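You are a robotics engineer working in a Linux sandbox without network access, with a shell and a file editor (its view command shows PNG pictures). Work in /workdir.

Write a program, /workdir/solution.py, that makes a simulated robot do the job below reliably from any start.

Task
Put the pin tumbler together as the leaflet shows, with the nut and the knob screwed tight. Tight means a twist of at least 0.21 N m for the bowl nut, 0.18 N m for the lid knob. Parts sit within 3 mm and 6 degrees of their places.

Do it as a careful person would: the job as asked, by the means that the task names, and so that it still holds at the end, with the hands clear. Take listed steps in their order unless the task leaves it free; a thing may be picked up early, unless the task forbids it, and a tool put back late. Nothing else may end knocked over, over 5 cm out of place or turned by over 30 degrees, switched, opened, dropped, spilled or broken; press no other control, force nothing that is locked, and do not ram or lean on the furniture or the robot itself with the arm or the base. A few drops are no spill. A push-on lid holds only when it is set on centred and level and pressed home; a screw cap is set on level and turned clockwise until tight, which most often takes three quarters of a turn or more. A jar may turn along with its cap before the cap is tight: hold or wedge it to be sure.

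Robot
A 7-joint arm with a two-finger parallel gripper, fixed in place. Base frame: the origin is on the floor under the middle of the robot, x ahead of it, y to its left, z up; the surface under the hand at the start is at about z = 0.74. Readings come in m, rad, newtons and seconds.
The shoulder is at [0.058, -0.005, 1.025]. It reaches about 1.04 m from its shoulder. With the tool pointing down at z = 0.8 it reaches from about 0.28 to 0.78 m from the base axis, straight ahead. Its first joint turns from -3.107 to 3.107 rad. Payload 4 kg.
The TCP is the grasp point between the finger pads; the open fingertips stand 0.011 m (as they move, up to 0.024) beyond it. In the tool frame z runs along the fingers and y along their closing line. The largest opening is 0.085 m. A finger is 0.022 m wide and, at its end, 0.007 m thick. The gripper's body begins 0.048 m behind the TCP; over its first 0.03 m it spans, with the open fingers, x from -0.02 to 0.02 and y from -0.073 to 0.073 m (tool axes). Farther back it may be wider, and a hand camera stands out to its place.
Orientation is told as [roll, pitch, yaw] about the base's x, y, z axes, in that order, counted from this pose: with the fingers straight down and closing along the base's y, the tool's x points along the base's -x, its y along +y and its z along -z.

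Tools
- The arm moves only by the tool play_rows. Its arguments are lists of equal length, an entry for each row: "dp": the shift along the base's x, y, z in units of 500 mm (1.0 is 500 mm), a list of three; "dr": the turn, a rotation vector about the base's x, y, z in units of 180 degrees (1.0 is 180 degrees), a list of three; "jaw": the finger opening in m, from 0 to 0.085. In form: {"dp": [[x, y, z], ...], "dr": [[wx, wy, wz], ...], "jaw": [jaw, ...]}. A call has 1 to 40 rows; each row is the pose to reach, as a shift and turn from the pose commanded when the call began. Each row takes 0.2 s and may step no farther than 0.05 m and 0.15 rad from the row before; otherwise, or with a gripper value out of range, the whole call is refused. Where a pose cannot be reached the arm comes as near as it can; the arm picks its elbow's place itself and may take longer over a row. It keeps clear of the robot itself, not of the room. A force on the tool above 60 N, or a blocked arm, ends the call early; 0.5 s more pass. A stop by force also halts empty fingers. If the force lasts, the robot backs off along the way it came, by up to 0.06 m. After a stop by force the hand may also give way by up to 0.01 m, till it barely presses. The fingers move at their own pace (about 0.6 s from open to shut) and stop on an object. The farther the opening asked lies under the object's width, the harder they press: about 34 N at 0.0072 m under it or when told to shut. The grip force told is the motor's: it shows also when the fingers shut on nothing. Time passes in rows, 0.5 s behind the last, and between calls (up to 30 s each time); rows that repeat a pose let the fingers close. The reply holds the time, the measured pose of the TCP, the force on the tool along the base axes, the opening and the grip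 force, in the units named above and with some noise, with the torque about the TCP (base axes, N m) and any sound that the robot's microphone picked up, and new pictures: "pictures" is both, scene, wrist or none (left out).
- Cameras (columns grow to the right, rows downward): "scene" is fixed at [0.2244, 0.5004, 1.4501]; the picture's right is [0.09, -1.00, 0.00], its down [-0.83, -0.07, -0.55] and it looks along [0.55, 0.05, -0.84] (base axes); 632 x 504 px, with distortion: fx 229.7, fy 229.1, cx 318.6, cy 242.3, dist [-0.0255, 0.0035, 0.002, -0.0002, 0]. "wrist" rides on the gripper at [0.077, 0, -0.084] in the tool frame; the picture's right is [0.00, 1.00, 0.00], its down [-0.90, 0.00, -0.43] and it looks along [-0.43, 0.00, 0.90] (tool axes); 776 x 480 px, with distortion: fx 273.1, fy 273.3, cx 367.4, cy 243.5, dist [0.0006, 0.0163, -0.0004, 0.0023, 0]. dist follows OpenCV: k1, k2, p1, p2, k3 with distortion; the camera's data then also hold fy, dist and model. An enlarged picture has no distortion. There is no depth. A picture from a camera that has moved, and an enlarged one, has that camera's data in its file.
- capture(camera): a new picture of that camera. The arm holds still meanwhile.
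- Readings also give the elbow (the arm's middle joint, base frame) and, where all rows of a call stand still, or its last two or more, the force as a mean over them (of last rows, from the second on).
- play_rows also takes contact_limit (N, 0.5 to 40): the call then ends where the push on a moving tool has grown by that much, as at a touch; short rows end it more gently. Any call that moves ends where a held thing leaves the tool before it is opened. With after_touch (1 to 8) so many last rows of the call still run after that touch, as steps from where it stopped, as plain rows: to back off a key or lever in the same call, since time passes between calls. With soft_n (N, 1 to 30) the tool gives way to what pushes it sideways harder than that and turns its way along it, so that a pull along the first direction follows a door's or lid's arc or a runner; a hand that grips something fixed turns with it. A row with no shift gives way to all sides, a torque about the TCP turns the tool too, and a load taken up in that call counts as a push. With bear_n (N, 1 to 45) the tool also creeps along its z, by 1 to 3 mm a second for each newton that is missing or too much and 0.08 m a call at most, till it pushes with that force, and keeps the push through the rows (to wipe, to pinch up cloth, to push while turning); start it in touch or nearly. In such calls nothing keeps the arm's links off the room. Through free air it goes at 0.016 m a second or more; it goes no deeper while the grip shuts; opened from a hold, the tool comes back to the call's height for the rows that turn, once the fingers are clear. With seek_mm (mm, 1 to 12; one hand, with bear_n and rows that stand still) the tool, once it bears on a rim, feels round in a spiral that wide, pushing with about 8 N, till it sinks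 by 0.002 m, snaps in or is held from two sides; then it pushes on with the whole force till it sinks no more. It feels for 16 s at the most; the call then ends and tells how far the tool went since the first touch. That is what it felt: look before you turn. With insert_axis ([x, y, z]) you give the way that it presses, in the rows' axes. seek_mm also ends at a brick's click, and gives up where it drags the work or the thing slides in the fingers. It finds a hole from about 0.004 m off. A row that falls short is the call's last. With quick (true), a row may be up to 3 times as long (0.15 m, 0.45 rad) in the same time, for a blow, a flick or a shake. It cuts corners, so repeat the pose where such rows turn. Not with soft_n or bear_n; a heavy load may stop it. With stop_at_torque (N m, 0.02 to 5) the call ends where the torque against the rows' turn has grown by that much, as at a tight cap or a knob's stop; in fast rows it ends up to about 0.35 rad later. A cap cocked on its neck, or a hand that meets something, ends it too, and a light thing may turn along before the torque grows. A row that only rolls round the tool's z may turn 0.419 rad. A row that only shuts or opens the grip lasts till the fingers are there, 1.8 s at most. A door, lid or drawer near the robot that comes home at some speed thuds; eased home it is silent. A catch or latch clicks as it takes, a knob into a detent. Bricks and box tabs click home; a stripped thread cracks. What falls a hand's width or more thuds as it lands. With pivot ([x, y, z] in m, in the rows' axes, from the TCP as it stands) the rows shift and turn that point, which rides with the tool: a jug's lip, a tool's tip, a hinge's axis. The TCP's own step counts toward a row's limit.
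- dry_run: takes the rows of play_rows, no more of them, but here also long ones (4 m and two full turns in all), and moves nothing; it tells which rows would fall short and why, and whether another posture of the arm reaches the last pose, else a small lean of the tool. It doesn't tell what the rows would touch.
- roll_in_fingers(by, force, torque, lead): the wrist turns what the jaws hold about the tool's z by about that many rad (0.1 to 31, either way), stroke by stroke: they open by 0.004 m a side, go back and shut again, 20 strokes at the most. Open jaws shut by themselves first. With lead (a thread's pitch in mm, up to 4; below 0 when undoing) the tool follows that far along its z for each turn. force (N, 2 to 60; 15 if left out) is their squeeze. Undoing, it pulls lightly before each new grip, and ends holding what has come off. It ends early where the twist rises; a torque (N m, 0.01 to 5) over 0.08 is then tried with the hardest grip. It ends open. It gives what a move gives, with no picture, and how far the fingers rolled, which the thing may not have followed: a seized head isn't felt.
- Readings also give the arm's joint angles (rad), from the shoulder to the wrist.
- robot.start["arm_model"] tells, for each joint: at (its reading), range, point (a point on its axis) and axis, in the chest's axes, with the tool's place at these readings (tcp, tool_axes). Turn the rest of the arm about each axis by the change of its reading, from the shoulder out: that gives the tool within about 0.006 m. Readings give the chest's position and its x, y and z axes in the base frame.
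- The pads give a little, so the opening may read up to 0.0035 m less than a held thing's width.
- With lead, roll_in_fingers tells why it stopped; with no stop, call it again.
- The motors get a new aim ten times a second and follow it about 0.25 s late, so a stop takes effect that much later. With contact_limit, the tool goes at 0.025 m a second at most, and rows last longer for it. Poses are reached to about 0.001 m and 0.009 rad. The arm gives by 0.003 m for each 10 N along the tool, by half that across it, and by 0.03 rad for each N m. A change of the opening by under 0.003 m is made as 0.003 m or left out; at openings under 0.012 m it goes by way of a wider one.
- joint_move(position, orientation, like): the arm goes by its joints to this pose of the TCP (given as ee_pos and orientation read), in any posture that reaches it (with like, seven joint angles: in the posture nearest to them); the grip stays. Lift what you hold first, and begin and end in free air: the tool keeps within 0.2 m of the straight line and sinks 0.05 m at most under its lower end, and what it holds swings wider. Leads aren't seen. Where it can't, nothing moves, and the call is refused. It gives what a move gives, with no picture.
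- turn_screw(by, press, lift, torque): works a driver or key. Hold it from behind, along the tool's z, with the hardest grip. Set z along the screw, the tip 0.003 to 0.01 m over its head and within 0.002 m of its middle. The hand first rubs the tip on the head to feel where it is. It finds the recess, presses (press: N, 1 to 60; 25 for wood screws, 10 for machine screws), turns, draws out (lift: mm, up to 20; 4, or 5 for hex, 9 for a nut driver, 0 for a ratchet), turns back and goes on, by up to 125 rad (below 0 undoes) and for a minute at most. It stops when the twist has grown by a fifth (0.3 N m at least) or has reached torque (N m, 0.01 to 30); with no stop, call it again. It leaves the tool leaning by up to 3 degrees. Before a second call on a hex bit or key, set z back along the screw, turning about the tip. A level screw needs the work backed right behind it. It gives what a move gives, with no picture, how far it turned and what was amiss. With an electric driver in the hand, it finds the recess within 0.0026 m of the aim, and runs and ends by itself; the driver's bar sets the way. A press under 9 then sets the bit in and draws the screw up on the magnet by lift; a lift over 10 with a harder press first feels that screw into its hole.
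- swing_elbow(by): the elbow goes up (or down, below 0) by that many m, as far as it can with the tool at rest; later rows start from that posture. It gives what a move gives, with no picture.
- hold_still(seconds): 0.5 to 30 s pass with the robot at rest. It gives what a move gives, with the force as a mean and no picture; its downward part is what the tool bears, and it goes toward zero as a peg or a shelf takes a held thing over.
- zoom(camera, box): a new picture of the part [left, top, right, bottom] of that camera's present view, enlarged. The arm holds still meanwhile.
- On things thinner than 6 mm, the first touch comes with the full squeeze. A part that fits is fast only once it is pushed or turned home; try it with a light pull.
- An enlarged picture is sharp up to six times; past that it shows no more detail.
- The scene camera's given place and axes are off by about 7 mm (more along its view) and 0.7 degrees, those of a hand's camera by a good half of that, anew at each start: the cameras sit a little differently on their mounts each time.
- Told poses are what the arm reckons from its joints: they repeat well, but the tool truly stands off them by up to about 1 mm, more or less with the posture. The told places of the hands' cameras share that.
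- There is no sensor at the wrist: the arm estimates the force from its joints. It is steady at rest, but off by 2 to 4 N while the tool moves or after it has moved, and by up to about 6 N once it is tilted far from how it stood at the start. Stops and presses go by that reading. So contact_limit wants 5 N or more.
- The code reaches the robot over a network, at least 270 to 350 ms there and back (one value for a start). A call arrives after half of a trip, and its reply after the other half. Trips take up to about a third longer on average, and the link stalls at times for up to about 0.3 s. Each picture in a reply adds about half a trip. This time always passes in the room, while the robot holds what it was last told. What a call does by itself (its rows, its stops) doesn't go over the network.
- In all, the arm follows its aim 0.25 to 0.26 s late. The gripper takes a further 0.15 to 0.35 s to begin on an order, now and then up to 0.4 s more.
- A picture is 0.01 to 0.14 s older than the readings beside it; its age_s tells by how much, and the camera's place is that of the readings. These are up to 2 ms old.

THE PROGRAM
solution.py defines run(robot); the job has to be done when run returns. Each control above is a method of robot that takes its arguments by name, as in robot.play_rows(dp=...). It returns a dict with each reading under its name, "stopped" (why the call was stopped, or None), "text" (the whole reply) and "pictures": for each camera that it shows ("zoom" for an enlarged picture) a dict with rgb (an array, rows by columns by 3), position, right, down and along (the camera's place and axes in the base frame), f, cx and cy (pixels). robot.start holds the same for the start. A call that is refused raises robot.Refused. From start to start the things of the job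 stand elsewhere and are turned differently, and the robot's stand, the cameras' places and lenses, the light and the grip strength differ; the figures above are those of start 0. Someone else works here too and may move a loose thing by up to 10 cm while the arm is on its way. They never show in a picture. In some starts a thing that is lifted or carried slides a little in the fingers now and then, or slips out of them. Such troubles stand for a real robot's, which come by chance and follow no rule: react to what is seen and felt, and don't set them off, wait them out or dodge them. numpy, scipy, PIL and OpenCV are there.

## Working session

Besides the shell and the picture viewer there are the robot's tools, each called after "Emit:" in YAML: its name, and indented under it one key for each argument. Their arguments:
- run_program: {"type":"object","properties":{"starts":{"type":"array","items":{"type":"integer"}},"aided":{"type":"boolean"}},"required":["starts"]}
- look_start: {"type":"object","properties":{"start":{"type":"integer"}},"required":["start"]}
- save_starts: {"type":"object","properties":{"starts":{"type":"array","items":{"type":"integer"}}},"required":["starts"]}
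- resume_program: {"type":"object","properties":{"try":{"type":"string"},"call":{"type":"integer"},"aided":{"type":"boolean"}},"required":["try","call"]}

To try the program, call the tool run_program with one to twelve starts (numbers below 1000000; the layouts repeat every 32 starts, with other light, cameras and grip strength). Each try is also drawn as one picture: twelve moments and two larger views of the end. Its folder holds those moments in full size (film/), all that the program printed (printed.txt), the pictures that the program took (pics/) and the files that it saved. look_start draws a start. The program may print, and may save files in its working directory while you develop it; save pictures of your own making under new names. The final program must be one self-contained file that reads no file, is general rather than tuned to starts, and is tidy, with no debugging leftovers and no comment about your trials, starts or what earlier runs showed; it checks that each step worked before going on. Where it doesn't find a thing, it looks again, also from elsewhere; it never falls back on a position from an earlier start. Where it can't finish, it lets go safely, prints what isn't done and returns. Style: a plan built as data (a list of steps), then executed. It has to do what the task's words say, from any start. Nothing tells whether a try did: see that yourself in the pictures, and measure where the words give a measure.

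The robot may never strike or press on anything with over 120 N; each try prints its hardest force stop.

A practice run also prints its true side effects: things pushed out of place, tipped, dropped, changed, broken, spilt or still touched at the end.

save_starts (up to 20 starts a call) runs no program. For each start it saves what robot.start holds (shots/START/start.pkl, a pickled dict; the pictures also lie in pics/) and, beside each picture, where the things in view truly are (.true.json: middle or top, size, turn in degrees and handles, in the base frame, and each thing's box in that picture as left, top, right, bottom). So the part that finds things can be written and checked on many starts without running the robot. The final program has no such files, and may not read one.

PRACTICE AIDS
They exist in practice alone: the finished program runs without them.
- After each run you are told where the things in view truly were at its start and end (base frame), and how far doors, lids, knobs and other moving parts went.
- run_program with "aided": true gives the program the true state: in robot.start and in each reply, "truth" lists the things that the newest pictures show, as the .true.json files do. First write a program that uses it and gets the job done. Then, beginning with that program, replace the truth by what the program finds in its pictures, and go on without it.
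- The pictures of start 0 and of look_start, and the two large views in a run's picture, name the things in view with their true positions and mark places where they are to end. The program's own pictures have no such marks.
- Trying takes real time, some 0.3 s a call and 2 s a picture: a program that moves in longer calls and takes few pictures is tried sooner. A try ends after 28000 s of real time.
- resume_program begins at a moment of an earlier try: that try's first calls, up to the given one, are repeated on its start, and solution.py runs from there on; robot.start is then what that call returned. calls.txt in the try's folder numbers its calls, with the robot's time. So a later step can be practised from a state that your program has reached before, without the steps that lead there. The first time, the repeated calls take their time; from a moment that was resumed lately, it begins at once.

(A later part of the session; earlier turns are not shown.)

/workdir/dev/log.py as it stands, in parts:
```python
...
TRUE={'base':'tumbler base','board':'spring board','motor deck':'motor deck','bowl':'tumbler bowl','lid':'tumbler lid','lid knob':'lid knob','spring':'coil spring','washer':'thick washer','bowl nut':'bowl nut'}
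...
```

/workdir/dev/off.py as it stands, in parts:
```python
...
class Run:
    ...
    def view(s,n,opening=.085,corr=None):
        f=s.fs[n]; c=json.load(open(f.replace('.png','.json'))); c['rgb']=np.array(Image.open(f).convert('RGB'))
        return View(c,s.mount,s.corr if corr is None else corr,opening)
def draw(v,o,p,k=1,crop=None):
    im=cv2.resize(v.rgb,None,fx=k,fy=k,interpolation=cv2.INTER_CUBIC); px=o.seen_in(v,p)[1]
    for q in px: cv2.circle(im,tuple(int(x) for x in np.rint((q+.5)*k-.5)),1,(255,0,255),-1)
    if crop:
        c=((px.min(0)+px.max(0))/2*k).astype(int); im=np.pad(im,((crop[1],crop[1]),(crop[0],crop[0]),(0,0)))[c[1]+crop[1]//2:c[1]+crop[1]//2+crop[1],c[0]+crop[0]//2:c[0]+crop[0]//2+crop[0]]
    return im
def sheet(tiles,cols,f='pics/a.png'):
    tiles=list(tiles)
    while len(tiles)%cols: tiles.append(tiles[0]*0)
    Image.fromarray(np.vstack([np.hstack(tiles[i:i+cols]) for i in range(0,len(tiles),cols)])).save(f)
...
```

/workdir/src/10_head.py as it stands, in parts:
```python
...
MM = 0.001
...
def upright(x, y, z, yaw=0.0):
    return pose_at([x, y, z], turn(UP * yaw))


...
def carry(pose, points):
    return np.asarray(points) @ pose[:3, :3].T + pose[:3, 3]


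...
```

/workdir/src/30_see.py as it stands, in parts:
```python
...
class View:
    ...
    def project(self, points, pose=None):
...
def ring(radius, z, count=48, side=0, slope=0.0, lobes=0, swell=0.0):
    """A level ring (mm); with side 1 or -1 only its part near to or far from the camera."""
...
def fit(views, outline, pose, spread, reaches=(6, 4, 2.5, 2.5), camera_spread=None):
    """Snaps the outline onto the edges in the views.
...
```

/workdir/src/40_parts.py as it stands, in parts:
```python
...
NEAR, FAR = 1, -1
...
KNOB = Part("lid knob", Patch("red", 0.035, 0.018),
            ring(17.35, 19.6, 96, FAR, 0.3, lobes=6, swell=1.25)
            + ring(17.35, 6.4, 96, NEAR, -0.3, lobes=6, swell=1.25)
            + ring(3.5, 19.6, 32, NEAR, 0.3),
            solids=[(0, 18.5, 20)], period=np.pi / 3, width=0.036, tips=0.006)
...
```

```bash
cd /workdir && head -60 runs/023_start99/log.txt | cut -c1-220; ls runs/023_start99/pics | head -20
```

```text
   0.0    arm [ 180.   422.8 1013.9] lean 0 tw 1.8 F [0.0, 0.0, 0.0] Tz 0.00 op 85.1 q [-0.   0.   1.3  1.8]  
   0.0 STEP survey
   6.8    arm [ 571.5   71.7 1031.6] lean 25 tw 0.0 F [1.5, 1.1, 0.4] Tz 0.05 op 85.1 q [-0.5  0.2  0.7 -0.2]  
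   7.8    arm [ 571.4   72.4 1031.6] lean 25 tw -0.0 F [0.8, 0.7, 0.3] Tz 0.09 op 85.1 q [-0.5  0.2  0.7 -0.2] miss [0.1 0.5 0.2] 0.3 
  11.1    arm [ 466.3  318.9 1031.6] lean 26 tw -0.0 F [0.1, 0.9, -0.5] Tz -0.05 op 85.1 q [-0.7  0.3  0.8 -0.3] miss [-0.7  0.8 -0.1] 0.5 
  14.3    arm [ 253.3  478.6 1031.4] lean 25 tw -0.0 F [-1.0, 0.7, -1.2] Tz -0.10 op 85.1 q [-0.9  0.4  0.8 -0.4] miss [-0.2 -0.6 -0.4] 0.4 
  14.3 STEP calibrate base
  17.7    arm [ 407.4  382.5 1031.8] lean 25 tw 0.0 F [-0.2, 2.2, -0.3] Tz -0.08 op 85.1 q [-0.7  0.4  0.8 -0.3] miss [-0.1 -0.6  0.1] 0.2 
  17.7  measure #4 base q 0.99 None off None TRUE [438 410] foot 740 yaw -45 tilt 0
  21.6    arm [ 147.9  489.3 1031.6] lean 25 tw -0.0 F [0.1, 0.0, 0.1] Tz 0.05 op 85.1 q [-0.9  0.4  0.8 -0.4] miss [-0.3  0.7  0. ] 0.1 
  21.6  measure #5 base q 0.40 None off None TRUE [438 410] foot 740 yaw -45 tilt 0
  26.4    arm [ 520.3  612.7 1031.4] lean 25 tw -0.0 F [1.1, 0.8, 0.4] Tz 0.01 op 85.1 q [-0.6  0.6  1.2 -0.2] miss [-0.4 -0.2 -0.2] 0.2 
  26.4  measure #6 base q 0.41 None off None TRUE [438 410] foot 740 yaw -45 tilt 0
  31.3    arm [ 609.4  212.4 1031.2] lean 25 tw 0.0 F [-0.5, 1.3, 0.7] Tz -0.13 op 85.1 q [-0.6  0.4  0.8 -0.3] miss [ 0.4 -0.6 -0.4] 0.3 
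  31.3  measure #7 base q 0.53 None off None TRUE [438 410] foot 740 yaw -45 tilt 0
  36.5    arm [ 383.4  694.7 1030.8] lean 25 tw 0.0 F [-0.2, 0.0, -2.6] Tz 0.03 op 85.1 q [-0.7  0.6  1.2 -0.2] miss [-0.4 -0.2 -0.8] 0.2 
  42.5    arm [ 800.5  199.1 1031.3] lean 25 tw 0.0 F [-1.1, 2.6, 0.8] Tz -0.26 op 85.1 q [-0.5  0.4  1.2 -0.2] miss [ 0.2  0.2 -0.2] 0.2 
  45.7    arm [ 636.6  234.3 1032.4] lean 25 tw -0.0 F [0.9, 0.1, -0.1] Tz 0.03 op 85.1 q [-0.6  0.4  0.9 -0.3] miss [-0.   0.1  0.9] 0.3 
  45.7  measure #10 base q 0.54 None off None TRUE [438 410] foot 740 yaw -45 tilt 0
  49.9    arm [ 826.6   -7.1 1031. ] lean 25 tw 0.0 F [-0.7, 0.8, 1.0] Tz -0.01 op 85.1 q [-0.4  0.4  1.2 -0.1] miss [-0.1 -0.  -0.6] 0.2 
  49.9  measure #11 base q 0.45 None off None 
  55.4    arm [ 720.3  389.5 1031.8] lean 25 tw -0.0 F [-1.4, 0.2, -0.2] Tz -0.05 op 85.1 q [-0.5  0.5  1.2 -0.2] miss [ 0.2 -0.4  0.3] 0.2 
  55.4  measure #12 base q 0.35 None off None TRUE [438 410] foot 740 yaw -45 tilt 0
  61.0    arm [ 539.3 -193.  1031.8] lean 25 tw 0.0 F [-0.4, 1.2, 1.1] Tz 0.00 op 85.1 q [-0.4  0.2  0.7 -0.1] miss [0.2 0.2 0.3] 0.2 
  64.9    arm [ 599.3  175.  1031.3] lean 25 tw -0.0 F [-1.3, 0.9, 0.9] Tz -0.05 op 85.1 q [-0.6  0.4  0.8 -0.3] miss [ 0.2  0.8 -0.2] 0.2 
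  64.9  measure #14 base q 0.32 None off None TRUE [438 410] foot 740 yaw -45 tilt 0
  69.1    arm [ 825.4  -49.4 1030.9] lean 25 tw -0.0 F [0.3, 1.7, 0.3] Tz -0.09 op 85.1 q [-0.4  0.4  1.2 -0.1] miss [ 0.4  0.  -0.6] 0.3 
  69.1  measure #15 base q 0.37 None off None 
  76.5    arm [ -12.6  511.4 1031.1] lean 25 tw -0.0 F [-0.1, -0.2, -1.6] Tz -0.03 op 85.1 q [-1.   0.6  0.8 -0.5] miss [-0.3 -0.2 -0.4] 0.2 
  79.4    arm [ 142.7  478.4 1032.4] lean 25 tw 0.0 F [-0.2, 1.5, -0.4] Tz -0.04 op 85.1 q [-1.   0.5  0.8 -0.4] miss [ 0.8 -0.1  0.9] 0.4 
  79.4  measure #17 base q 0.41 None off None TRUE [438 410] foot 740 yaw -45 tilt 0
  84.8    arm [ 572.4   72.  1031.7] lean 25 tw 0.0 F [-1.2, 0.1, 1.0] Tz -0.05 op 85.1 q [-0.6  0.3  0.8 -0.2] miss [ 0.8 -0.1  0.2] 0.2 
  87.6    arm [ 606.4  215.  1031. ] lean 25 tw -0.0 F [-0.4, 0.0, 0.4] Tz 0.04 op 85.1 q [-0.6  0.4  0.9 -0.3] miss [-0.5  0.  -0.5] 0.3 
  87.6  measure #19 base q 0.53 None off None TRUE [438 410] foot 740 yaw -45 tilt 0
  91.2    arm [ 428.5  374.3 1032.2] lean 26 tw 0.0 F [0.0, -1.9, 0.2] Tz 0.03 op 85.1 q [-0.8  0.4  0.8 -0.4] miss [-0.  -0.1  0.8] 0.5 
  91.2  measure #20 base q 1.00 None off None TRUE [438 410] foot 740 yaw -45 tilt 0
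  94.0    arm [ 466.8  317.7 1031.5] lean 25 tw 0.0 F [-0.6, 1.2, -1.1] Tz -0.18 op 85.1 q [-0.8  0.4  0.8 -0.3] miss [-0.3 -0.4  0. ] 0.2 
  96.5    arm [ 418.9  381.3 1031.9] lean 25 tw -0.0 F [-0.9, -0.2, -0.7] Tz 0.03 op 85.1 q [-0.8  0.4  0.8 -0.4] miss [-0.   0.6  0.4] 0.2 
  96.5  measure #22 base q 1.00 None off None TRUE [438 410] foot 740 yaw -45 tilt 0
 100.0    arm [ 591.6  246.8 1031.2] lean 25 tw 0.0 F [-0.8, -1.2, -0.7] Tz 0.11 op 85.1 q [-0.7  0.4  0.8 -0.3] miss [ 0.  -0.1 -0.3] 0.2 
 100.0  measure #23 base q 0.53 None off None TRUE [438 410] foot 740 yaw -45 tilt 0
 104.3    arm [ 253.1  479.2 1031.4] lean 25 tw -0.0 F [-0.1, 0.5, -0.7] Tz -0.16 op 85.1 q [-0.9  0.5  0.8 -0.4] miss [-0.4  0.1 -0.1] 0.3 
 108.3    arm [ 560.4  260.5 1031. ] lean 25 tw 0.0 F [-0.7, 0.5, 0.4] Tz -0.09 op 85.1 q [-0.7  0.4  0.8 -0.3] miss [ 0.3 -0.4 -0.5] 0.2 
 108.3  measure #25 base q 0.37 None off None TRUE [438 410] foot 740 yaw -45 tilt 0
 111.7    arm [ 402.7  392.1 1031.9] lean 25 tw 0.0 F [-0.5, -0.7, -0.2] Tz 0.04 op 85.1 q [-0.8  0.4  0.8 -0.4] miss [-0.1 -0.2  0.4] 0.2 
 111.7  measure #26 base q 1.00 None off None TRUE [438 410] foot 740 yaw -45 tilt 0
 115.5    arm [ 147.7  480.6 1031. ] lean 25 tw -0.0 F [-0.6, -0.2, 0.5] Tz -0.07 op 85.1 q [-1.   0.5  0.8 -0.4] miss [-0.9  0.  -0.5] 0.3 
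 115.5  measure #27 base q 0.37 None off None TRUE [438 410] foot 740 yaw -45 tilt 0
 115.5 TROUBLE the base is nowhere to be seen
 119.7    arm [ 408.1  382.9 1031.2] lean 25 tw 0.0 F [0.4, 0.3, -0.4] Tz -0.02 op 85.1 q [-0.8  0.4  0.8 -0.4] miss [ 0.4 -0.  -0.3] 0.4 
 119.7  measure #28 base q 0.99 None off None TRUE [438 410] foot 740 yaw -45 tilt 0
 123.6    arm [ 147.7  489.  1031.7] lean 25 tw -0.0 F [-0.8, -0.8, -0.8] Tz -0.13 op 85.1 q [-1.   0.5  0.8 -0.4] miss [-0.5  0.2  0.2] 0.4 
 123.6  measure #29 base q 0.41 None off None TRUE [438 410] foot 740 yaw -45 tilt 0
 128.4    arm [ 521.   612.8 1031.6] lean 25 tw -0.0 F [-0.2, 0.4, 0.2] Tz -0.10 op 85.1 q [-0.7  0.6  1.2 -0.2] miss [0.1 0.1 0.1] 0.2 
 128.4  measure #30 base q 0.44 None off None TRUE [438 410] foot 740 yaw -45 tilt 0
 133.2    arm [ 609.4  212.8 1031.2] lean 25 tw 0.0 F [-0.6, 1.6, -0.1] Tz -0.13 op 85.1 q [-0.6  0.4  0.9 -0.3] miss [ 0.3  0.2 -0.3] 0.4 
 133.2  measure #31 base q 0.59 None off None TRUE [438 410] foot 740 yaw -45 tilt 0
 138.6    arm [ 383.6  695.1 1030.9] lean 25 tw -0.0 F [-0.2, -0.2, -0.7] Tz -0.06 op 85.1 q [-0.7  0.7  1.3 -0.2] miss [-0.4  0.2 -0.6] 0.2 
 144.6    arm [ 800.6  198.2 1031.4] lean 25 tw -0.0 F [0.4, 0.1, -0.3] Tz 0.00 op 85.1 q [-0.6  0.5  1.2 -0.2] miss [ 0.  -0.3 -0.1] 0.2 
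 147.7    arm [ 639.4  235.8 1032.4] lean 25 tw 0.0 F [-1.1, 1.1, 1.1] Tz -0.15 op 85.1 q [-0.7  0.5  0.9 -0.3] miss [-0.1 -0.1  0.9] 0.2 
000_scene.json
000_scene.png
000_wrist.json
000_wrist.png
004_wrist.json
004_wrist.png
006_wrist.json
006_wrist.png
009_wrist.json
009_wrist.png
011_zoom.json
011_zoom.png
014_zoom.json
014_zoom.png
016_zoom.json
016_zoom.png
019_zoom.json
019_zoom.png
022_wrist.json
022_wrist.png
```

```bash
cd /workdir && awk '/STEP put lid knob/,/STEP tighten lid/' runs/023_start103/log.txt | cut -c1-200 | sed -E 's/ q \[[^]]*\]//' | head -90
```

```text
 558.1 STEP put lid knob
 560.4    arm [578.2 338.5 996.8] lean 6 tw -0.0 F [1.3, -1.6, 2.9] Tz 0.07 op 49.1 miss [-0.5 -0.5 -0.5] 0.0 
 564.5    arm [911.6  55.7 999.4] lean 32 tw -0.0 F [0.9, -0.8, 2.7] Tz 0.26 op 52.1 miss [0.1 0.2 0.5] 0.4 
 566.9    arm [911.1  54.9 796.9] lean 26 tw -0.0 F [1.0, -0.3, 3.1] Tz 0.26 op 52.1 miss [-0.4 -0.6 -0.1] 0.3 
 566.9  measure #79 lid knob q 0.82 [916.6  55.9 740. ] yaw -19 tilt 0.0 off [-0.4  0.1  0. ] TRUE [917  56] foot 740 yaw 162 tilt 0
 569.9    arm [910.9  55.3 770.7] lean 26 tw -0.0 F [1.6, -1.3, 2.1] Tz 0.52 op 52.1 miss [-0.2 -0.2 -0.3] 0.3 
 572.0    arm [911.   55.1 770.3] lean 26 tw -0.0 F [1.4, -0.4, 4.0] Tz 0.32 op 35.9 miss [-0.  -0.4 -0.6] 0.3 
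 572.0  measure #80 lid knob q 0.83 [916.2  55.2 740. ] yaw -18 tilt 0.0 off [-0.4 -0.7  0. ] TRUE [917  55] foot 740 yaw 162 tilt 1
 575.6    arm [ 911.4   55.4 1001.2] lean 32 tw -0.0 F [-0.3, -0.1, 1.8] Tz 0.19 op 35.9 miss [ 0.4  0.  -0.1] 0.2 
 580.0    arm [ 575.1  337.  1001.6] lean 26 tw -0.0 F [-0.5, -1.2, 2.8] Tz 0.16 op 35.9 miss [-0.6  0.5  0.3] 0.2 
 580.0  measure #81 lid q 1.00 [580.7 339.9 910. ] yaw 17 tilt 0.0 off [0.  0.1 0. ] TRUE [580 341] foot 910 yaw -145 tilt 0
 580.0  held #82 lid knob q 0.68 [580.5 339.6 973.9] yaw 11 tilt 0.1 change(tool) [ 1.8  0.6 -2. ] [-0.2 -0.   0.4] TRUE [580 340] foot 971 yaw -169 tilt 1
 583.1    arm [575.4 336.6 982.5] lean 26 tw -0.0 F [-0.1, -1.4, 2.6] Tz 0.30 op 35.9 miss [ 0.6  0.1 -0.3] 0.3 
 583.1  held #83 lid knob q 0.75 [580.9 339.3 955.3] yaw 11 tilt 0.1 change(tool) [ 0.4  0.  -0.4] [ 0.1  0.  -0.2] TRUE [580 340] foot 952 yaw -169 tilt 1
 585.0    arm [573.7 336.4 982.7] lean 26 tw -0.0 F [-0.3, -1.0, 3.3] Tz 0.11 op 35.9 miss [-0.7 -0.   0. ] 0.2 
 586.0    arm [575.  335.9 982.4] lean 26 tw -0.0 F [0.4, -0.8, 3.6] Tz 0.08 op 35.9 miss [ 0.2 -0.5 -0.3] 0.2 
 587.0    arm [574.8 337.4 982.7] lean 26 tw -0.0 F [-0.2, -1.8, 4.0] Tz 0.23 op 35.9 miss [0.2 0.8 0.1] 0.1 
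 589.2    arm [575.4 336.3 965.9] lean 26 tw -0.0 F [0.0, -1.6, 4.4] Tz 0.17 op 35.7 miss [ 0.7 -0.6 10.8] 0.5 stopped in row 7: the force on the tool changed by as much as was
 589.2  held #84 lid knob q 0.84 [581.  339.3 938.8] yaw 11 tilt 0.6 change(tool) [ 0.1  0.  -0. ] [ 0.1  0.  -0.2] TRUE [580 340] foot 936 yaw -168 tilt 0
 591.7    arm [575.4 336.5 965.9] lean 26 tw -0.0 F [1.0, -1.7, 3.3] Tz 0.26 op 35.7 miss [ 0.   0.2 10.8] 0.3 stopped in row 3: the force on the tool changed by as much as was
 591.7  held #85 lid knob q 0.78 [581.  339.3 938.7] yaw 11 tilt 0.3 change(tool) [-0.1  0.  -0. ] [ 0.  0. -0.] TRUE [580 340] foot 936 yaw -168 tilt 0
 593.9    arm [574.7 337.1 981.9] lean 26 tw -0.0 F [-0.1, -0.9, 1.1] Tz 0.16 op 35.7 miss [-0.7  0.6 -0.3] 0.7 
 593.9  held #86 lid knob q 0.77 [580.4 339.5 954.7] yaw 12 tilt 0.5 change(tool) [-0.1  0.   0. ] [ 0.2  0.  -0.5] TRUE [579 340] foot 952 yaw -168 tilt 1
 596.3    arm [575.2 337.7 982. ] lean 25 tw -0.0 F [-0.2, -1.4, 1.5] Tz 0.18 op 35.7 miss [-0.4  0.4 -0.2] 0.3 
 596.3  held #87 lid knob q 0.73 [580.7 340.1 954.7] yaw 11 tilt 0.2 change(tool) [-0.1  0.   0.1] [ 0.  0. -0.] TRUE [579 341] foot 952 yaw -169 tilt 1
 598.2    arm [575.1 337.7 982.3] lean 25 tw -0.0 F [-0.2, -1.5, 1.5] Tz 0.17 op 35.7 miss [-0.7  0.5  0.1] 0.2 
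 599.3    arm [576.2 337.3 982.2] lean 25 tw -0.0 F [0.2, -1.2, 1.3] Tz 0.13 op 35.7 miss [0.2 0.1 0. ] 0.1 
 600.3    arm [576.1 337.3 982.2] lean 25 tw -0.0 F [0.3, -1.3, 1.4] Tz 0.16 op 35.7 miss [0.4 0.  0. ] 0.1 
 602.6    arm [575.9 336.4 965.9] lean 26 tw -0.0 F [0.9, -2.2, 1.3] Tz 0.37 op 35.7 miss [ 0.1 -0.9 10.6] 0.3 stopped in row 7: the force on the tool changed by as much as was
 602.6  held #88 lid knob q 0.78 [581.5 338.9 938.7] yaw 11 tilt 0.1 change(tool) [ 0.1 -0.  -0. ] [ 0.1  0.  -0.2] TRUE [580 340] foot 936 yaw -169 tilt 0
 605.0    arm [575.9 336.5 965.9] lean 26 tw -0.0 F [0.6, -2.1, 1.5] Tz 0.41 op 35.7 miss [ 0.   0.1 10.7] 0.2 stopped in row 3: the force on the tool changed by as much as was
 605.0  held #89 lid knob q 0.75 [581.6 339.  938.6] yaw 11 tilt 0.2 change(tool) [-0. -0.  0.] [ 0.1  0.  -0.2] TRUE [580 340] foot 936 yaw -168 tilt 0
 607.1    arm [575.4 337.4 983.2] lean 26 tw -0.0 F [1.3, -2.2, 1.5] Tz 0.24 op 35.7 miss [-0.5  0.9  0.9] 0.4 
 607.1  held #90 lid knob q 0.78 [580.9 340.  955.9] yaw 12 tilt 0.3 change(tool) [-0.  0. -0.] [ 0.1  0.  -0.3] TRUE [580 341] foot 953 yaw -168 tilt 1
 609.5    arm [573.7 336.2 982.3] lean 26 tw -0.0 F [0.8, -3.1, 1.7] Tz 0.25 op 35.7 miss [0.3 0.2 0.1] 0.1 
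 609.5  held #91 lid knob q 0.70 [579.2 338.5 954.9] yaw 11 tilt 0.1 change(tool) [-0.2 -0.   0.1] [ 0.1  0.  -0.2] TRUE [578 339] foot 952 yaw -169 tilt 1
 612.1    arm [573.3 337.2 980.8] lean 26 tw -0.0 F [0.0, -2.5, 3.8] Tz 0.26 op 35.7 miss [-0.2  1.1 25.4] 0.1 stopped in row 3: the force on the tool changed by as much as was
 612.1  held #92 lid knob q 0.67 [578.8 339.6 953.4] yaw 11 tilt 0.1 change(tool) [-0.  0.  0.] [ 0.  0. -0.] TRUE [578 340] foot 951 yaw -169 tilt 1
 614.1    arm [572.8 336.  981.9] lean 26 tw -0.0 F [0.6, -1.8, 2.9] Tz 0.30 op 35.7 miss [-0.5 -1.2 -0.5] 0.0 
 614.1  held #93 lid knob q 0.69 [578.3 338.4 954.5] yaw 11 tilt 0.1 change(tool) [-0. -0.  0.] [ 0.  0. -0.] TRUE [577 339] foot 952 yaw -169 tilt 1
 616.1    arm [573.7 337.4 982.2] lean 26 tw -0.0 F [0.8, -1.4, 2.3] Tz 0.28 op 35.7 miss [-0.2 -0.5 -0.2] 0.2 
 616.1  held #94 lid knob q 0.67 [579.2 339.7 954.7] yaw 11 tilt 0.1 change(tool) [-0.  0.  0.] [ 0.  0. -0.] TRUE [578 340] foot 952 yaw -169 tilt 1
 618.0    arm [573.7 337.3 982.5] lean 26 tw -0.0 F [0.8, -1.4, 2.2] Tz 0.28 op 35.7 miss [-0.3 -0.8  0.1] 0.2 
 619.0    arm [574.2 338.3 982.3] lean 26 tw -0.0 F [-0.1, -1.5, 2.2] Tz 0.18 op 35.7 miss [ 0.2  0.  -0.1] 0.1 
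 621.3    arm [575.4 337.3 966.1] lean 26 tw -0.0 F [2.6, -2.1, 4.6] Tz 0.26 op 35.7 miss [ 1.3 -1.  10.6] 0.2 stopped in row 7: the force on the tool changed by as much as was
 621.3  held #95 lid knob q 0.79 [581.1 339.6 939. ] yaw 11 tilt 0.1 change(tool) [ 0.2  0.  -0.2] [ 0.2  0.  -0.3] TRUE [580 341] foot 936 yaw -169 tilt 0
 623.8    arm [575.2 337.3 966. ] lean 26 tw -0.0 F [2.6, -2.3, 4.8] Tz 0.24 op 35.7 miss [-0.2  0.  10.9] 0.3 stopped in row 3: the force on the tool changed by as much as was
 623.8  held #96 lid knob q 0.76 [581.  339.6 938.9] yaw 11 tilt 0.4 change(tool) [ 0.  0. -0.] [-0. -0.  0.] TRUE [580 341] foot 936 yaw -169 tilt 0
 626.0    arm [574.1 338.8 982.5] lean 25 tw -0.0 F [-1.3, -2.2, 0.6] Tz 0.28 op 35.7 miss [-1.1  1.5  0.4] 0.6 
 626.0  held #97 lid knob q 0.71 [579.6 340.9 955.1] yaw 11 tilt 0.3 change(tool) [-0.2 -0.   0.2] [ 0.2  0.  -0.5] TRUE [578 342] foot 952 yaw -168 tilt 1
 627.9    arm [574.6 336.3 981.4] lean 25 tw -0.1 F [-1.1, -1.3, 2.0] Tz 0.23 op 35.7 miss [-0.7  0.5 -1. ] 0.3 
 627.9  held #98 lid knob q 0.69 [580.1 338.4 954. ] yaw 11 tilt 0.3 change(tool) [-0. -0.  0.] [-0. -0.  0.] TRUE [579 339] foot 951 yaw -169 tilt 1
 629.8    arm [574.7 336.2 981.4] lean 25 tw -0.1 F [-1.1, -1.2, 2.0] Tz 0.23 op 35.7 miss [-0.9  0.5 -0.7] 0.2 
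 630.8    arm [575.6 335.4 982.8] lean 25 tw -0.1 F [-0.5, -2.0, 3.5] Tz 0.30 op 35.7 miss [-0.2 -0.3  0.9] 0.2 
 631.9    arm [575.5 335.4 982.7] lean 25 tw -0.1 F [-0.4, -2.1, 3.5] Tz 0.30 op 35.7 miss [-0.1 -0.6  0.5] 0.1 
 634.2    arm [575.1 336.6 966. ] lean 25 tw -0.1 F [0.5, 1.3, 4.2] Tz 0.26 op 35.7 miss [-0.5  0.8 11. ] 0.1 stopped in row 7: the force on the tool changed by as much as was 
 634.2  held #99 lid knob q 0.77 [580.8 338.8 938.8] yaw 11 tilt 0.2 change(tool) [ 0.2  0.  -0.2] [ 0.1  0.  -0.1] TRUE [579 340] foot 936 yaw -168 tilt 0
 636.6    arm [575.1 336.6 966. ] lean 25 tw -0.1 F [1.4, -0.1, 4.3] Tz 0.34 op 35.7 miss [ 0.   0.  10.8] 0.1 stopped in row 3: the force on the tool changed by as much as was
 636.6  held #100 lid knob q 0.78 [580.8 338.8 938.8] yaw 11 tilt 0.2 change(tool) [ 0. -0.  0.] [ 0.2  0.  -0.3] TRUE [579 340] foot 936 yaw -168 tilt 0
 638.8    arm [575.8 336.  981.9] lean 25 tw -0.1 F [0.9, -1.2, 2.9] Tz 0.25 op 35.3 miss [ 0.7 -0.6 -0.3] 0.4 
 638.8 TROUBLE the lid knob does not go down to its place
 640.2    arm [575.7 336.5 999.2] lean 25 tw -0.1 F [-0.1, 0.3, 1.5] Tz -0.01 op 35.3 miss [0.4 0.1 0.3] 0.3 
 644.6    arm [911.   55.7 998.4] lean 32 tw -0.1 F [-1.0, -0.2, 1.6] Tz 0.29 op 35.3 miss [ 0.1 -0.9 -0.5] 0.4 
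 647.0    arm [911.   56.7 793.1] lean 26 tw -0.1 F [2.4, -0.8, 2.1] Tz 0.30 op 35.3 miss [ 0.1  0.1 -0. ] 0.3 
 649.6    arm [910.8  56.7 770.4] lean 26 tw -0.1 F [0.7, -0.7, 2.8] Tz 0.49 op 35.3 miss [-0.1  0.  11.3] 0.2 stopped in row 9: the force on the tool changed by as much as was
 651.2    arm [910.8  56.7 770.4] lean 26 tw -0.1 F [1.2, -0.8, 2.4] Tz 0.48 op 52.5 miss [0. 0. 0.] 0.0 
 652.9    arm [910.7  56.5 796.5] lean 26 tw -0.1 F [1.4, 0.3, 3.9] Tz 0.06 op 52.5 miss [-0.1 -0.2  0.1] 0.2 
 655.5    arm [911.   56.7 999. ] lean 32 tw -0.1 F [1.0, -0.8, 2.1] Tz 0.25 op 52.5 miss [0.2 0.1 0.1] 0.4 
 659.3    arm [ 552.3  322.  1030.6] lean 25 tw -0.0 F [-1.2, -1.3, 2.4] Tz 0.13 op 85.3 miss [-0.3  0.4  0.1] 0.2 
 659.3 MOVED lid knob [0.579, 0.34, 0.946] -168.0 -> [0.916, 0.056, 0.75] 162.0 tilt 0
 659.3  measure #101 lid q 1.00 [580.2 339.4 910. ] yaw 17 tilt 0.0 off [-0.5 -0.4  0. ] TRUE [580 340] foot 910 yaw -144 tilt 0
 659.3  SEARCH #103 lid knob at [917.   55.8 743.3]
 664.1    arm [ 824.9  -45.  1029.3] lean 25 tw -0.0 F [-0.5, -1.4, 1.3] Tz 0.36 op 85.3 miss [-0.3 -0.7 -1.2] 0.4 
 668.0    arm [ 813.1  143.4 1029.8] lean 25 tw 0.0 F [1.7, -1.5, 0.2] Tz 0.24 op 85.3 miss [ 0.1  0.  -0.7] 0.2 
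 668.0  SIGHT lid knob q 0.72 [915.9  55.9 740. ] yaw -18 tilt 0.0 mid [915.9  55.9 750. ] TRUE [916  56] foot 740 yaw 162 tilt 0
 676.5    arm [910.6  55.7 811. ] lean 26 tw 0.0 F [0.6, -0.1, 3.3] Tz 0.13 op 52.5 miss [0.2 0.2 1.1] 0.3 
 677.9    arm [910.2  55.6 796.1] lean 26 tw 0.0 F [-0.6, -1.5, 2.4] Tz 0.36 op 52.5 miss [-0.2  0.1 -0.9] 0.2 
 677.9  measure #104 lid knob q 0.83 [916.3  56.1 740. ] yaw -18 tilt 0.0 off [0.4 0.2 0. ] TRUE [916  56] foot 740 yaw 162 tilt 0
 680.8    arm [911.   56.1 771.1] lean 25 tw 0.0 F [0.5, -2.4, 3.7] Tz 0.53 op 52.5 miss [0.2 0.3 0.1] 0.4 
 682.5    arm [911.   56.2 771.3] lean 25 tw 0.0 F [0.3, -1.8, 3.5] Tz 0.48 op 35.9 miss [0.1 0.3 0.3] 0.2 
 682.5  measure #105 lid knob q 0.75 [916.   56.3 740. ] yaw -18 tilt 0.0 off [-0.2  0.1  0. ] TRUE [917  56] foot 740 yaw 163 tilt 1
 686.0    arm [ 910.5   55.5 1001.7] lean 32 tw 0.0 F [0.7, -1.7, 0.0] Tz 0.33 op 35.9 miss [-0.4 -0.5 -0.6] 0.2 
 690.5    arm [ 575.7  336.8 1003.3] lean 26 tw -0.0 F [1.0, -0.7, 3.4] Tz 0.22 op 35.9 miss [-0.   0.1  1. ] 0.1 
 690.5  measure #106 lid q 1.00 [580.1 339.1 910. ] yaw 17 tilt 0.0 off [-0.6 -0.7  0. ] TRUE [580 340] foot 910 yaw -144 tilt 0
 690.5  held #107 lid knob q 0.66 [580.9 339.4 974.5] yaw 10 tilt 0.1 change(tool) [ 1.7  0.4 -2. ] [-0.1  0.   0.3] TRUE [580 340] foot 971 yaw -169 tilt 1
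 693.6    arm [574.6 336.4 983.3] lean 25 tw -0.0 F [0.8, -1.5, 3.0] Tz 0.25 op 35.9 miss [-0.3 -0.2 -0.5] 0.4 
 693.6  held #108 lid knob q 0.74 [580. 339. 955.] yaw 11 tilt 0.1 change(tool) [ 0.4  0.1 -0.4] [ 0.1 -0.  -0.3] TRUE [579 340] foot 952 yaw -169 tilt 1
 696.9    arm [575.8 336.1 966.9] lean 26 tw -0.0 F [1.1, -1.4, 2.5] Tz 0.23 op 35.7 miss [ 1.  -0.4 10.3] 0.7 stopped in row 7: the force on the tool changed by as much as was
 696.9  held #109 lid knob q 0.80 [581.3 338.9 938.8] yaw 11 tilt 0.6 change(tool) [ 0.1  0.  -0.1] [ 0.3 -0.  -0.6] TRUE [580 340] foot 936 yaw -168 tilt 0
 699.0    arm [575.9 336.2 966.9] lean 26 tw -0.0 F [1.0, -1.3, 3.1] Tz 0.20 op 35.7 miss [ 0.1  0.1 10.8] 0.4 stopped in row 3: the force on the tool changed by as much as was
```

```bash
cd /workdir && cat > dev/stat.py <<'E'
import re,glob,sys,collections,numpy as np
H=collections.defaultdict(list); F=collections.defaultdict(list); FN=collections.defaultdict(list); M=collections.defaultdict(list); C=[]
for f in sorted(sum((glob.glob('runs/%s_*/log.txt'%r) for r in sys.argv[1:]),[])):
    lean=0; step=''
    for l in open(f):
        m=re.search(r'lean (\d+)',l)
        if m: lean=int(m.group(1))
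        if 'STEP' in l: step=l.split('STEP ')[1].strip()
        m=re.search(r'calibrated q ([\d.]+) .*tilt [\d.]+ \[([^\]]*)\] \[([^\]]*)\]',l)
        if m: C.append([float(m.group(1)),*map(float,m.group(2).split()),*map(float,m.group(3).split())])
        m=re.search(r' (measure|held) #(\d+) (.*?) q ([\d.]+) (None|\[([^\]]*)\])(.*TRUE \[([^\]]*)\] foot (\d+) yaw ([-\d]+) tilt (\d+))?',l)
        if not m: continue
        kind,n,name,q,res,xyz,_,txy,foot,yaw,tilt=m.groups()
        tag='%s#%s'%(f[5:-8],n)
        if step.split()[0] in('find','calibrate'):
            (FN if res=='None' else F)[name].append((float(q),tag)); continue
        if res=='None': FN[kind+' '+name].append((float(q),tag)); continue
        if txy is None: continue
        e=np.array([*map(float,xyz.split())])-[*map(float,txy.split()),float(foot)]
        if int(tilt)<=1: (H if kind=='held' else M)[name].append((lean,float(q),*e,tag))
C=np.array(C); np.set_printoptions(precision=2,suppress=True,linewidth=200)
print('calib n',len(C),'min',C.min(0),'max',C.max(0),'sd',C.std(0))
for k,v in F.items(): print('find',k,len(v),sorted(v)[:3],'| rejected',len(FN[k]),sorted(FN[k])[-6:])
for T,name in((H,'held'),(M,'measure')):
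  for k,v in T.items():
    a=np.array([x[:5] for x in v]); print(name,k,len(a),'q min %.2f p5 %.2f'%(a[:,1].min(),np.percentile(a[:,1],5)),'xy max %.1f'%np.hypot(a[:,2],a[:,3]).max(),'| None:',FN[name+' '+k][:6])
    for lo,hi in((0,5),(5,15),(15,22),(22,60)):
        b=a[(a[:,0]>=lo)&(a[:,0]<hi)]
        if len(b) and name=='held': print('    lean',lo,hi,len(b),'dz mean %.1f min %.1f max %.1f'%(b[:,4].mean(),b[:,4].min(),b[:,4].max()))
E
python3 dev/stat.py 018 020 021 022 023
```

```text
calib n 43 min [ 0.86 -6.4  -6.1  -8.9  -0.5  -0.4  -0.2 ] max [0.95 4.5  5.3  8.3  0.6  0.5  0.2 ] sd [0.02 2.73 2.79 4.23 0.29 0.2  0.09]
find base 43 [(0.95, '018_start5#4'), (0.96, '021_start5#4'), (0.96, '023_start100#4')] | rejected 174 [(1.0, '023_start99#47'), (1.0, '023_start99#70'), (1.0, '023_start99#72'), (1.0, '023_start99#76'), (1.0, '023_start99#95'), (1.0, '023_start99#97')]
find motor deck 43 [(1.0, '018_start1#9'), (1.0, '018_start12#10'), (1.0, '018_start3#9')] | rejected 14 [(0.26, '022_start70#9'), (0.27, '020_start10#9'), (0.3, '021_start14#9'), (0.33, '020_start8#9'), (0.36, '022_start73#9'), (0.38, '023_start102#9')]
find bowl 43 [(0.98, '020_start13#11'), (0.99, '018_start5#10'), (0.99, '023_start77#11')] | rejected 0 []
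find lid 43 [(0.9, '023_start76#11'), (0.93, '018_start12#12'), (0.94, '020_start9#12')] | rejected 0 []
find lid knob 43 [(0.65, '020_start6#13'), (0.74, '023_start102#13'), (0.76, '018_start12#13')] | rejected 0 []
find board 43 [(0.9, '022_start65#13'), (0.96, '023_start101#13'), (0.97, '020_start8#14')] | rejected 0 []
held spring 535 q min 0.60 p5 0.69 xy max 5.6 | None: [(0.58, '020_start0#79'), (0.55, '020_start10#49'), (0.55, '020_start10#50'), (0.55, '020_start10#51'), (0.57, '020_start10#52'), (0.59, '020_start10#53')]
    lean 0 5 508 dz mean 0.1 min -3.8 max 4.1
    lean 5 15 9 dz mean -0.2 min -0.6 max 0.2
    lean 22 60 18 dz mean -0.6 min -2.0 max 0.7
held motor deck 76 q min 0.97 p5 0.97 xy max 3.3 | None: []
    lean 0 5 76 dz mean 0.5 min -0.6 max 2.2
held bowl 79 q min 0.88 p5 0.91 xy max 2.3 | None: []
    lean 0 5 61 dz mean 0.8 min -0.5 max 3.3
    lean 5 15 3 dz mean 0.3 min -0.1 max 0.8
    lean 15 22 12 dz mean 1.0 min -0.3 max 3.6
    lean 22 60 3 dz mean 0.6 min 0.1 max 1.3
held washer 74 q min 0.66 p5 0.79 xy max 1.6 | None: [(0.57, '018_start1#68'), (0.57, '018_start1#73'), (0.52, '018_start1#75')]
    lean 0 5 74 dz mean 0.4 min -0.5 max 1.4
held bowl nut 78 q min 0.64 p5 0.77 xy max 1.6 | None: []
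    lean 0 5 75 dz mean 0.0 min -1.0 max 0.7
    lean 5 15 3 dz mean 0.2 min -0.2 max 0.7
held lid 75 q min 0.83 p5 0.85 xy max 1.9 | None: []
    lean 0 5 51 dz mean 0.3 min -0.4 max 1.6
    lean 5 15 18 dz mean 0.3 min -0.7 max 1.2
    lean 15 22 6 dz mean 0.5 min 0.0 max 1.0
held lid knob 94 q min 0.66 p5 0.68 xy max 2.2 | None: [(0.59, '018_start3#192'), (0.59, '018_start3#193')]
    lean 0 5 20 dz mean -0.4 min -0.7 max 0.4
    lean 5 15 20 dz mean -0.4 min -0.9 max 0.9
    lean 15 22 11 dz mean 0.0 min -0.7 max 1.8
    lean 22 60 43 dz mean 2.8 min 2.0 max 3.5
measure spring 632 q min 0.65 p5 0.76 xy max 6.2 | None: [(0.53, '020_start0#19'), (0.54, '020_start0#23'), (0.59, '020_start0#74'), (0.51, '020_start10#47'), (0.54, '020_start13#23'), (0.39, '020_start6#23')]
measure base 296 q min 0.60 p5 0.70 xy max 2.3 | None: [(0.59, '020_start0#29'), (0.0, '021_start1#33')]
measure motor deck 94 q min 0.96 p5 0.97 xy max 1.7 | None: []
measure bowl 168 q min 0.78 p5 0.93 xy max 2.3 | None: []
measure washer 81 q min 0.61 p5 0.78 xy max 1.9 | None: [(0.46, '018_start12#82')]
measure bowl nut 196 q min 0.64 p5 0.72 xy max 2.3 | None: []
measure lid 119 q min 0.81 p5 0.85 xy max 2.5 | None: [(0.1, '018_start1#109'), (0.29, '018_start5#93'), (0.35, '018_start5#112'), (0.3, '018_start5#121'), (0.31, '018_start5#128'), (0.32, '018_start5#134')]
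measure lid knob 148 q min 0.65 p5 0.77 xy max 3.0 | None: [(0.42, '018_start3#108'), (0.42, '018_start3#124'), (0.42, '018_start3#156'), (0.42, '018_start3#168'), (0.35, '018_start3#196'), (0.31, '018_start3#197')]
measure board 2 q min 0.99 p5 0.99 xy max 1.0 | None: []
```

```bash
cd /workdir && cat dev/off.py dev/pic.py dev/mont.py; grep -E "#13 " runs/020_start6/log.txt runs/023_start102/log.txt runs/018_start12/log.txt
```

```text
import glob,pickle,time,sys,json,re
from PIL import Image
exec(''.join(open(f).read() for f in sorted(glob.glob('src/[1-6]*.py'))))
np.set_printoptions(precision=2,suppress=True,linewidth=200)
NOM=np.array([[0,-0.9026,-0.4305,0.0767],[1,0,0,0],[0,-0.4305,0.9026,-0.0847],[0,0,0,1.]])
class Run:
    def __init__(s,d):
        s.d=d; s.fs=sorted(f for f in glob.glob(d+'/pics/*.png') if 'scene' not in f); s.log=open(d+'/log.txt').read().split('\n')
        s.corr,s.mount=np.eye(4),NOM
        for l in s.log:
            if 'CORR' in l:
                a,b=l.split('CORR ')[1].split(']] [['); s.corr=np.array(eval(a+']]')); s.mount=np.array(eval('[['+b))
    def view(s,n,opening=.085,corr=None):
        f=s.fs[n]; c=json.load(open(f.replace('.png','.json'))); c['rgb']=np.array(Image.open(f).convert('RGB'))
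        return View(c,s.mount,s.corr if corr is None else corr,opening)
def draw(v,o,p,k=1,crop=None):
    im=cv2.resize(v.rgb,None,fx=k,fy=k,interpolation=cv2.INTER_CUBIC); px=o.seen_in(v,p)[1]
    for q in px: cv2.circle(im,tuple(int(x) for x in np.rint((q+.5)*k-.5)),1,(255,0,255),-1)
    if crop:
        c=((px.min(0)+px.max(0))/2*k).astype(int); im=np.pad(im,((crop[1],crop[1]),(crop[0],crop[0]),(0,0)))[c[1]+crop[1]//2:c[1]+crop[1]//2+crop[1],c[0]+crop[0]//2:c[0]+crop[0]//2+crop[0]]
    return im
def sheet(tiles,cols,f='pics/a.png'):
    tiles=list(tiles)
    while len(tiles)%cols: tiles.append(tiles[0]*0)
    Image.fromarray(np.vstack([np.hstack(tiles[i:i+cols]) for i in range(0,len(tiles),cols)])).save(f)
def fmt(p):
    return 'None' if p is None else '%s yaw %.1f tilt %.1f'%(p[:3,3]*1000,np.degrees(yaw_of(p)),np.degrees(tilt_of(p)))
# usage: pic.py rundir n1 n2 ...  -> files of the n-th wrist/zoom pictures
import sys,glob
fs=sorted(f for f in glob.glob(sys.argv[1]+'/pics/*.png') if 'scene' not in f)
print(' '.join(fs[int(n)] for n in sys.argv[2:]))
import sys
from PIL import Image
out=sys.argv[1]; cols=int(sys.argv[2]); sc=float(sys.argv[3]); fs=sys.argv[4:]
from PIL import ImageDraw
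ims=[Image.open(f).convert('RGB') for f in fs]
ims=[i.resize((int(i.width*sc),int(i.height*sc)),Image.LANCZOS) for i in ims]
W=max(i.width for i in ims); H=max(i.height for i in ims)
m=Image.new('RGB',(W*cols,H*((len(ims)+cols-1)//cols)))
for k,i in enumerate(ims):
    ImageDraw.Draw(i).text((3,3),fs[k].split('/')[-1],fill=(255,255,0))
    m.paste(i,((k%cols)*W,(k//cols)*H))
m.save(out)
runs/020_start6/log.txt:  61.1  measure #13 lid knob q 0.65 [875.1 180.4 740. ] yaw -14 tilt 0.0 off [ 0.1 -0.   0. ] TRUE [876 180] foot 740 yaw 107 tilt 0
runs/023_start102/log.txt:  60.5  measure #13 lid knob q 0.74 [875.2 179.3 740. ] yaw -13 tilt 0.0 off [ 0.6 -0.5  0. ] TRUE [876 180] foot 740 yaw 107 tilt 0
runs/018_start12/log.txt:  62.3  measure #13 lid knob q 0.76 [842.2  69.  740. ] yaw -0 tilt 0.0 off [3.1 0.5 0. ] TRUE [843  69] foot 740 yaw 0 tilt 0
```

```bash
cd /workdir && cat > dev/k3.py <<'E'
exec(open('dev/off.py').read())
T=[]
for d,n,p,op in (('020_start6',13,upright(.8751,.1804,.74,np.radians(-14)),.085),('023_start103',79,upright(.9166,.0559,.74,np.radians(-19)),.052),('023_start103',84,upright(.581,.3393,.9388,np.radians(11)),.036),('023_start103',84,upright(.581,.3393,.936,np.radians(11)),.036)):
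    v=Run('runs/'+d).view(n,op); s=np.ptp(v.project(carry(p,KNOB.outline.points)),axis=0).max(); print(v.rgb.shape,s)
    T.append(draw(v,KNOB.outline,p,k=440/s,crop=(560,560)))
sheet(T,2)
E
python3 dev/k3.py
```

```text
(481, 776, 3) 164.1994214483875
(481, 776, 3) 168.34619077329148
(481, 776, 3) 169.011761840887
(481, 776, 3) 165.15266451698045
```

View /workdir/pics/a.png

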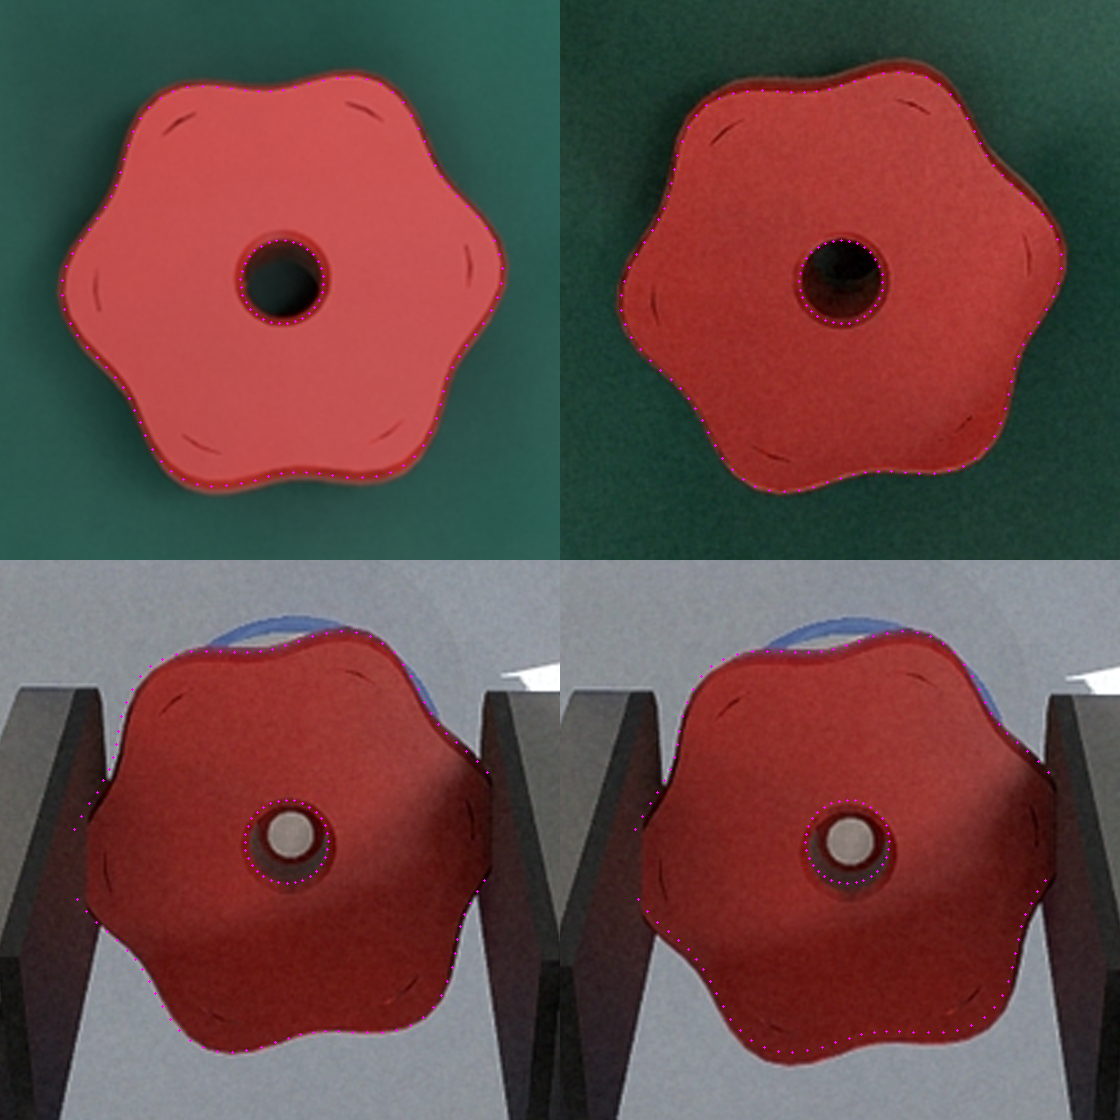

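```bash
cd /workdir && cat > dev/k4.py <<'E'
exec(open('dev/off.py').read())
cases=[]
for d in sorted(glob.glob('runs/02[023]_*')):
    r=Run(d); op=.085; lean=0; step=''; cnt=0
    for l in r.log:
        m=re.search(r'lean (\d+).* op ([\d.-]+)',l)
        if m: lean=int(m.group(1)); op=float(m.group(2))/1000
        if 'STEP' in l: step=l.split('STEP ')[1].split()[0]
        m=re.search(r' (measure|held) #(\d+) lid knob q ([\d.]+) \[([^\]]*)\] yaw ([-\d]+).*TRUE \[([^\]]*)\] foot (\d+) yaw ([-\d]+) tilt (\d+)',l)
        if not m: continue
        kind,n,q,xyz,yaw,txy,foot,tyaw,tilt=m.groups(); cnt+=1
        if cnt>11 or int(tilt)>1: continue
        p=upright(*(np.array([float(x) for x in xyz.split()])/1000),np.radians(float(yaw))); p[2,3]=float(foot)/1000
        if (cnt in (1,2,3,5,6,7,9)): cases.append((step,kind,lean,r.view(int(n),op),p,np.array([*map(float,txy.split()),float(foot)])))
print(len(cases))
def model(r1,z1,sw,r2,z2,rh,zh):
    return ring(r1,z1,96,FAR,.3,lobes=6,swell=sw)+ring(r2,z2,96,NEAR,-.3,lobes=6,swell=sw)+ring(rh,zh,32,NEAR,.3)
def ev(*a):
    o=model(*a); G={}
    for step,kind,lean,v,p,t in cases:
        free=step!='find' and p[2,3]>.75
        q,s,_=fit([v],o,p,[MM,MM,3*MM*free,0,0,.03],(4,2.5,2.5))
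        G.setdefault('find' if step=='find' else ('table' if not free else 'up')+('L' if lean>18 else ''),[]).append((s,q[2,3]*1000-t[2]))
    print(a,' | '.join('%s q %.2f/%.2f dz %.1f..%.1f'%(k,np.min(v,0)[0],np.mean(v,0)[0],np.min(v,0)[1],np.max(v,0)[1]) if 'up' in k else '%s q %.2f/%.2f'%(k,np.min(v,0)[0],np.mean(v,0)[0]) for k,v in sorted(G.items())),flush=True)
for a in eval(sys.argv[1]): ev(*a)
E
(python3 dev/k4.py "[(17.35,19.6,1.25,17.35,6.4,3.5,19.6),(17.5,19.4,1.25,17.5,6.4,3.5,19.6),(17.65,19.2,1.25,17.65,6.4,3.5,19.6),(17.8,19.0,1.25,17.8,6.4,3.5,19.6)]" > /tmp/a.txt & python3 dev/k4.py "[(17.65,19.2,1.15,17.65,6.4,3.5,19.6),(17.65,19.2,1.35,17.65,6.4,3.5,19.6),(17.65,19.2,1.25,17.65,7,3.3,19.2),(17.65,19.2,1.25,17.35,6.4,4,20)]" > /tmp/b.txt; wait); cat /tmp/a.txt /tmp/b.txt
```

```text
143
(17.35, 19.6, 1.25, 17.35, 6.4, 3.5, 19.6) find q 0.66/0.87 | table q 0.82/0.90 | tableL q 0.77/0.84 | up q 0.75/0.86 dz -0.8..0.6 | upL q 0.73/0.83 dz -0.7..3.2
(17.5, 19.4, 1.25, 17.5, 6.4, 3.5, 19.6) find q 0.56/0.81 | table q 0.76/0.86 | tableL q 0.80/0.85 | up q 0.72/0.84 dz -1.5..0.4 | upL q 0.71/0.82 dz -1.4..2.5
(17.65, 19.2, 1.25, 17.65, 6.4, 3.5, 19.6) find q 0.50/0.72 | table q 0.69/0.79 | tableL q 0.59/0.68 | up q 0.68/0.81 dz -2.2..-0.0 | upL q 0.70/0.81 dz -2.2..1.8
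(17.8, 19.0, 1.25, 17.8, 6.4, 3.5, 19.6) find q 0.33/0.56 | table q 0.64/0.72 | tableL q 0.61/0.72 | up q 0.66/0.79 dz -3.0..-0.4 | upL q 0.63/0.80 dz -2.9..1.0
143
(17.65, 19.2, 1.15, 17.65, 6.4, 3.5, 19.6) find q 0.52/0.69 | table q 0.65/0.77 | tableL q 0.58/0.69 | up q 0.68/0.80 dz -2.2..0.3 | upL q 0.69/0.81 dz -2.2..1.9
(17.65, 19.2, 1.35, 17.65, 6.4, 3.5, 19.6) find q 0.48/0.70 | table q 0.66/0.79 | tableL q 0.65/0.71 | up q 0.70/0.82 dz -2.1..-0.1 | upL q 0.69/0.80 dz -2.1..1.8
(17.65, 19.2, 1.25, 17.65, 7, 3.3, 19.2) find q 0.28/0.68 | table q 0.59/0.82 | tableL q 0.63/0.73 | up q 0.74/0.86 dz -2.2..0.3 | upL q 0.77/0.84 dz -2.2..1.3
(17.65, 19.2, 1.25, 17.35, 6.4, 4, 20) find q 0.29/0.67 | table q 0.64/0.81 | tableL q 0.63/0.73 | up q 0.71/0.88 dz -2.2..0.3 | upL q 0.64/0.83 dz -2.2..1.7
```

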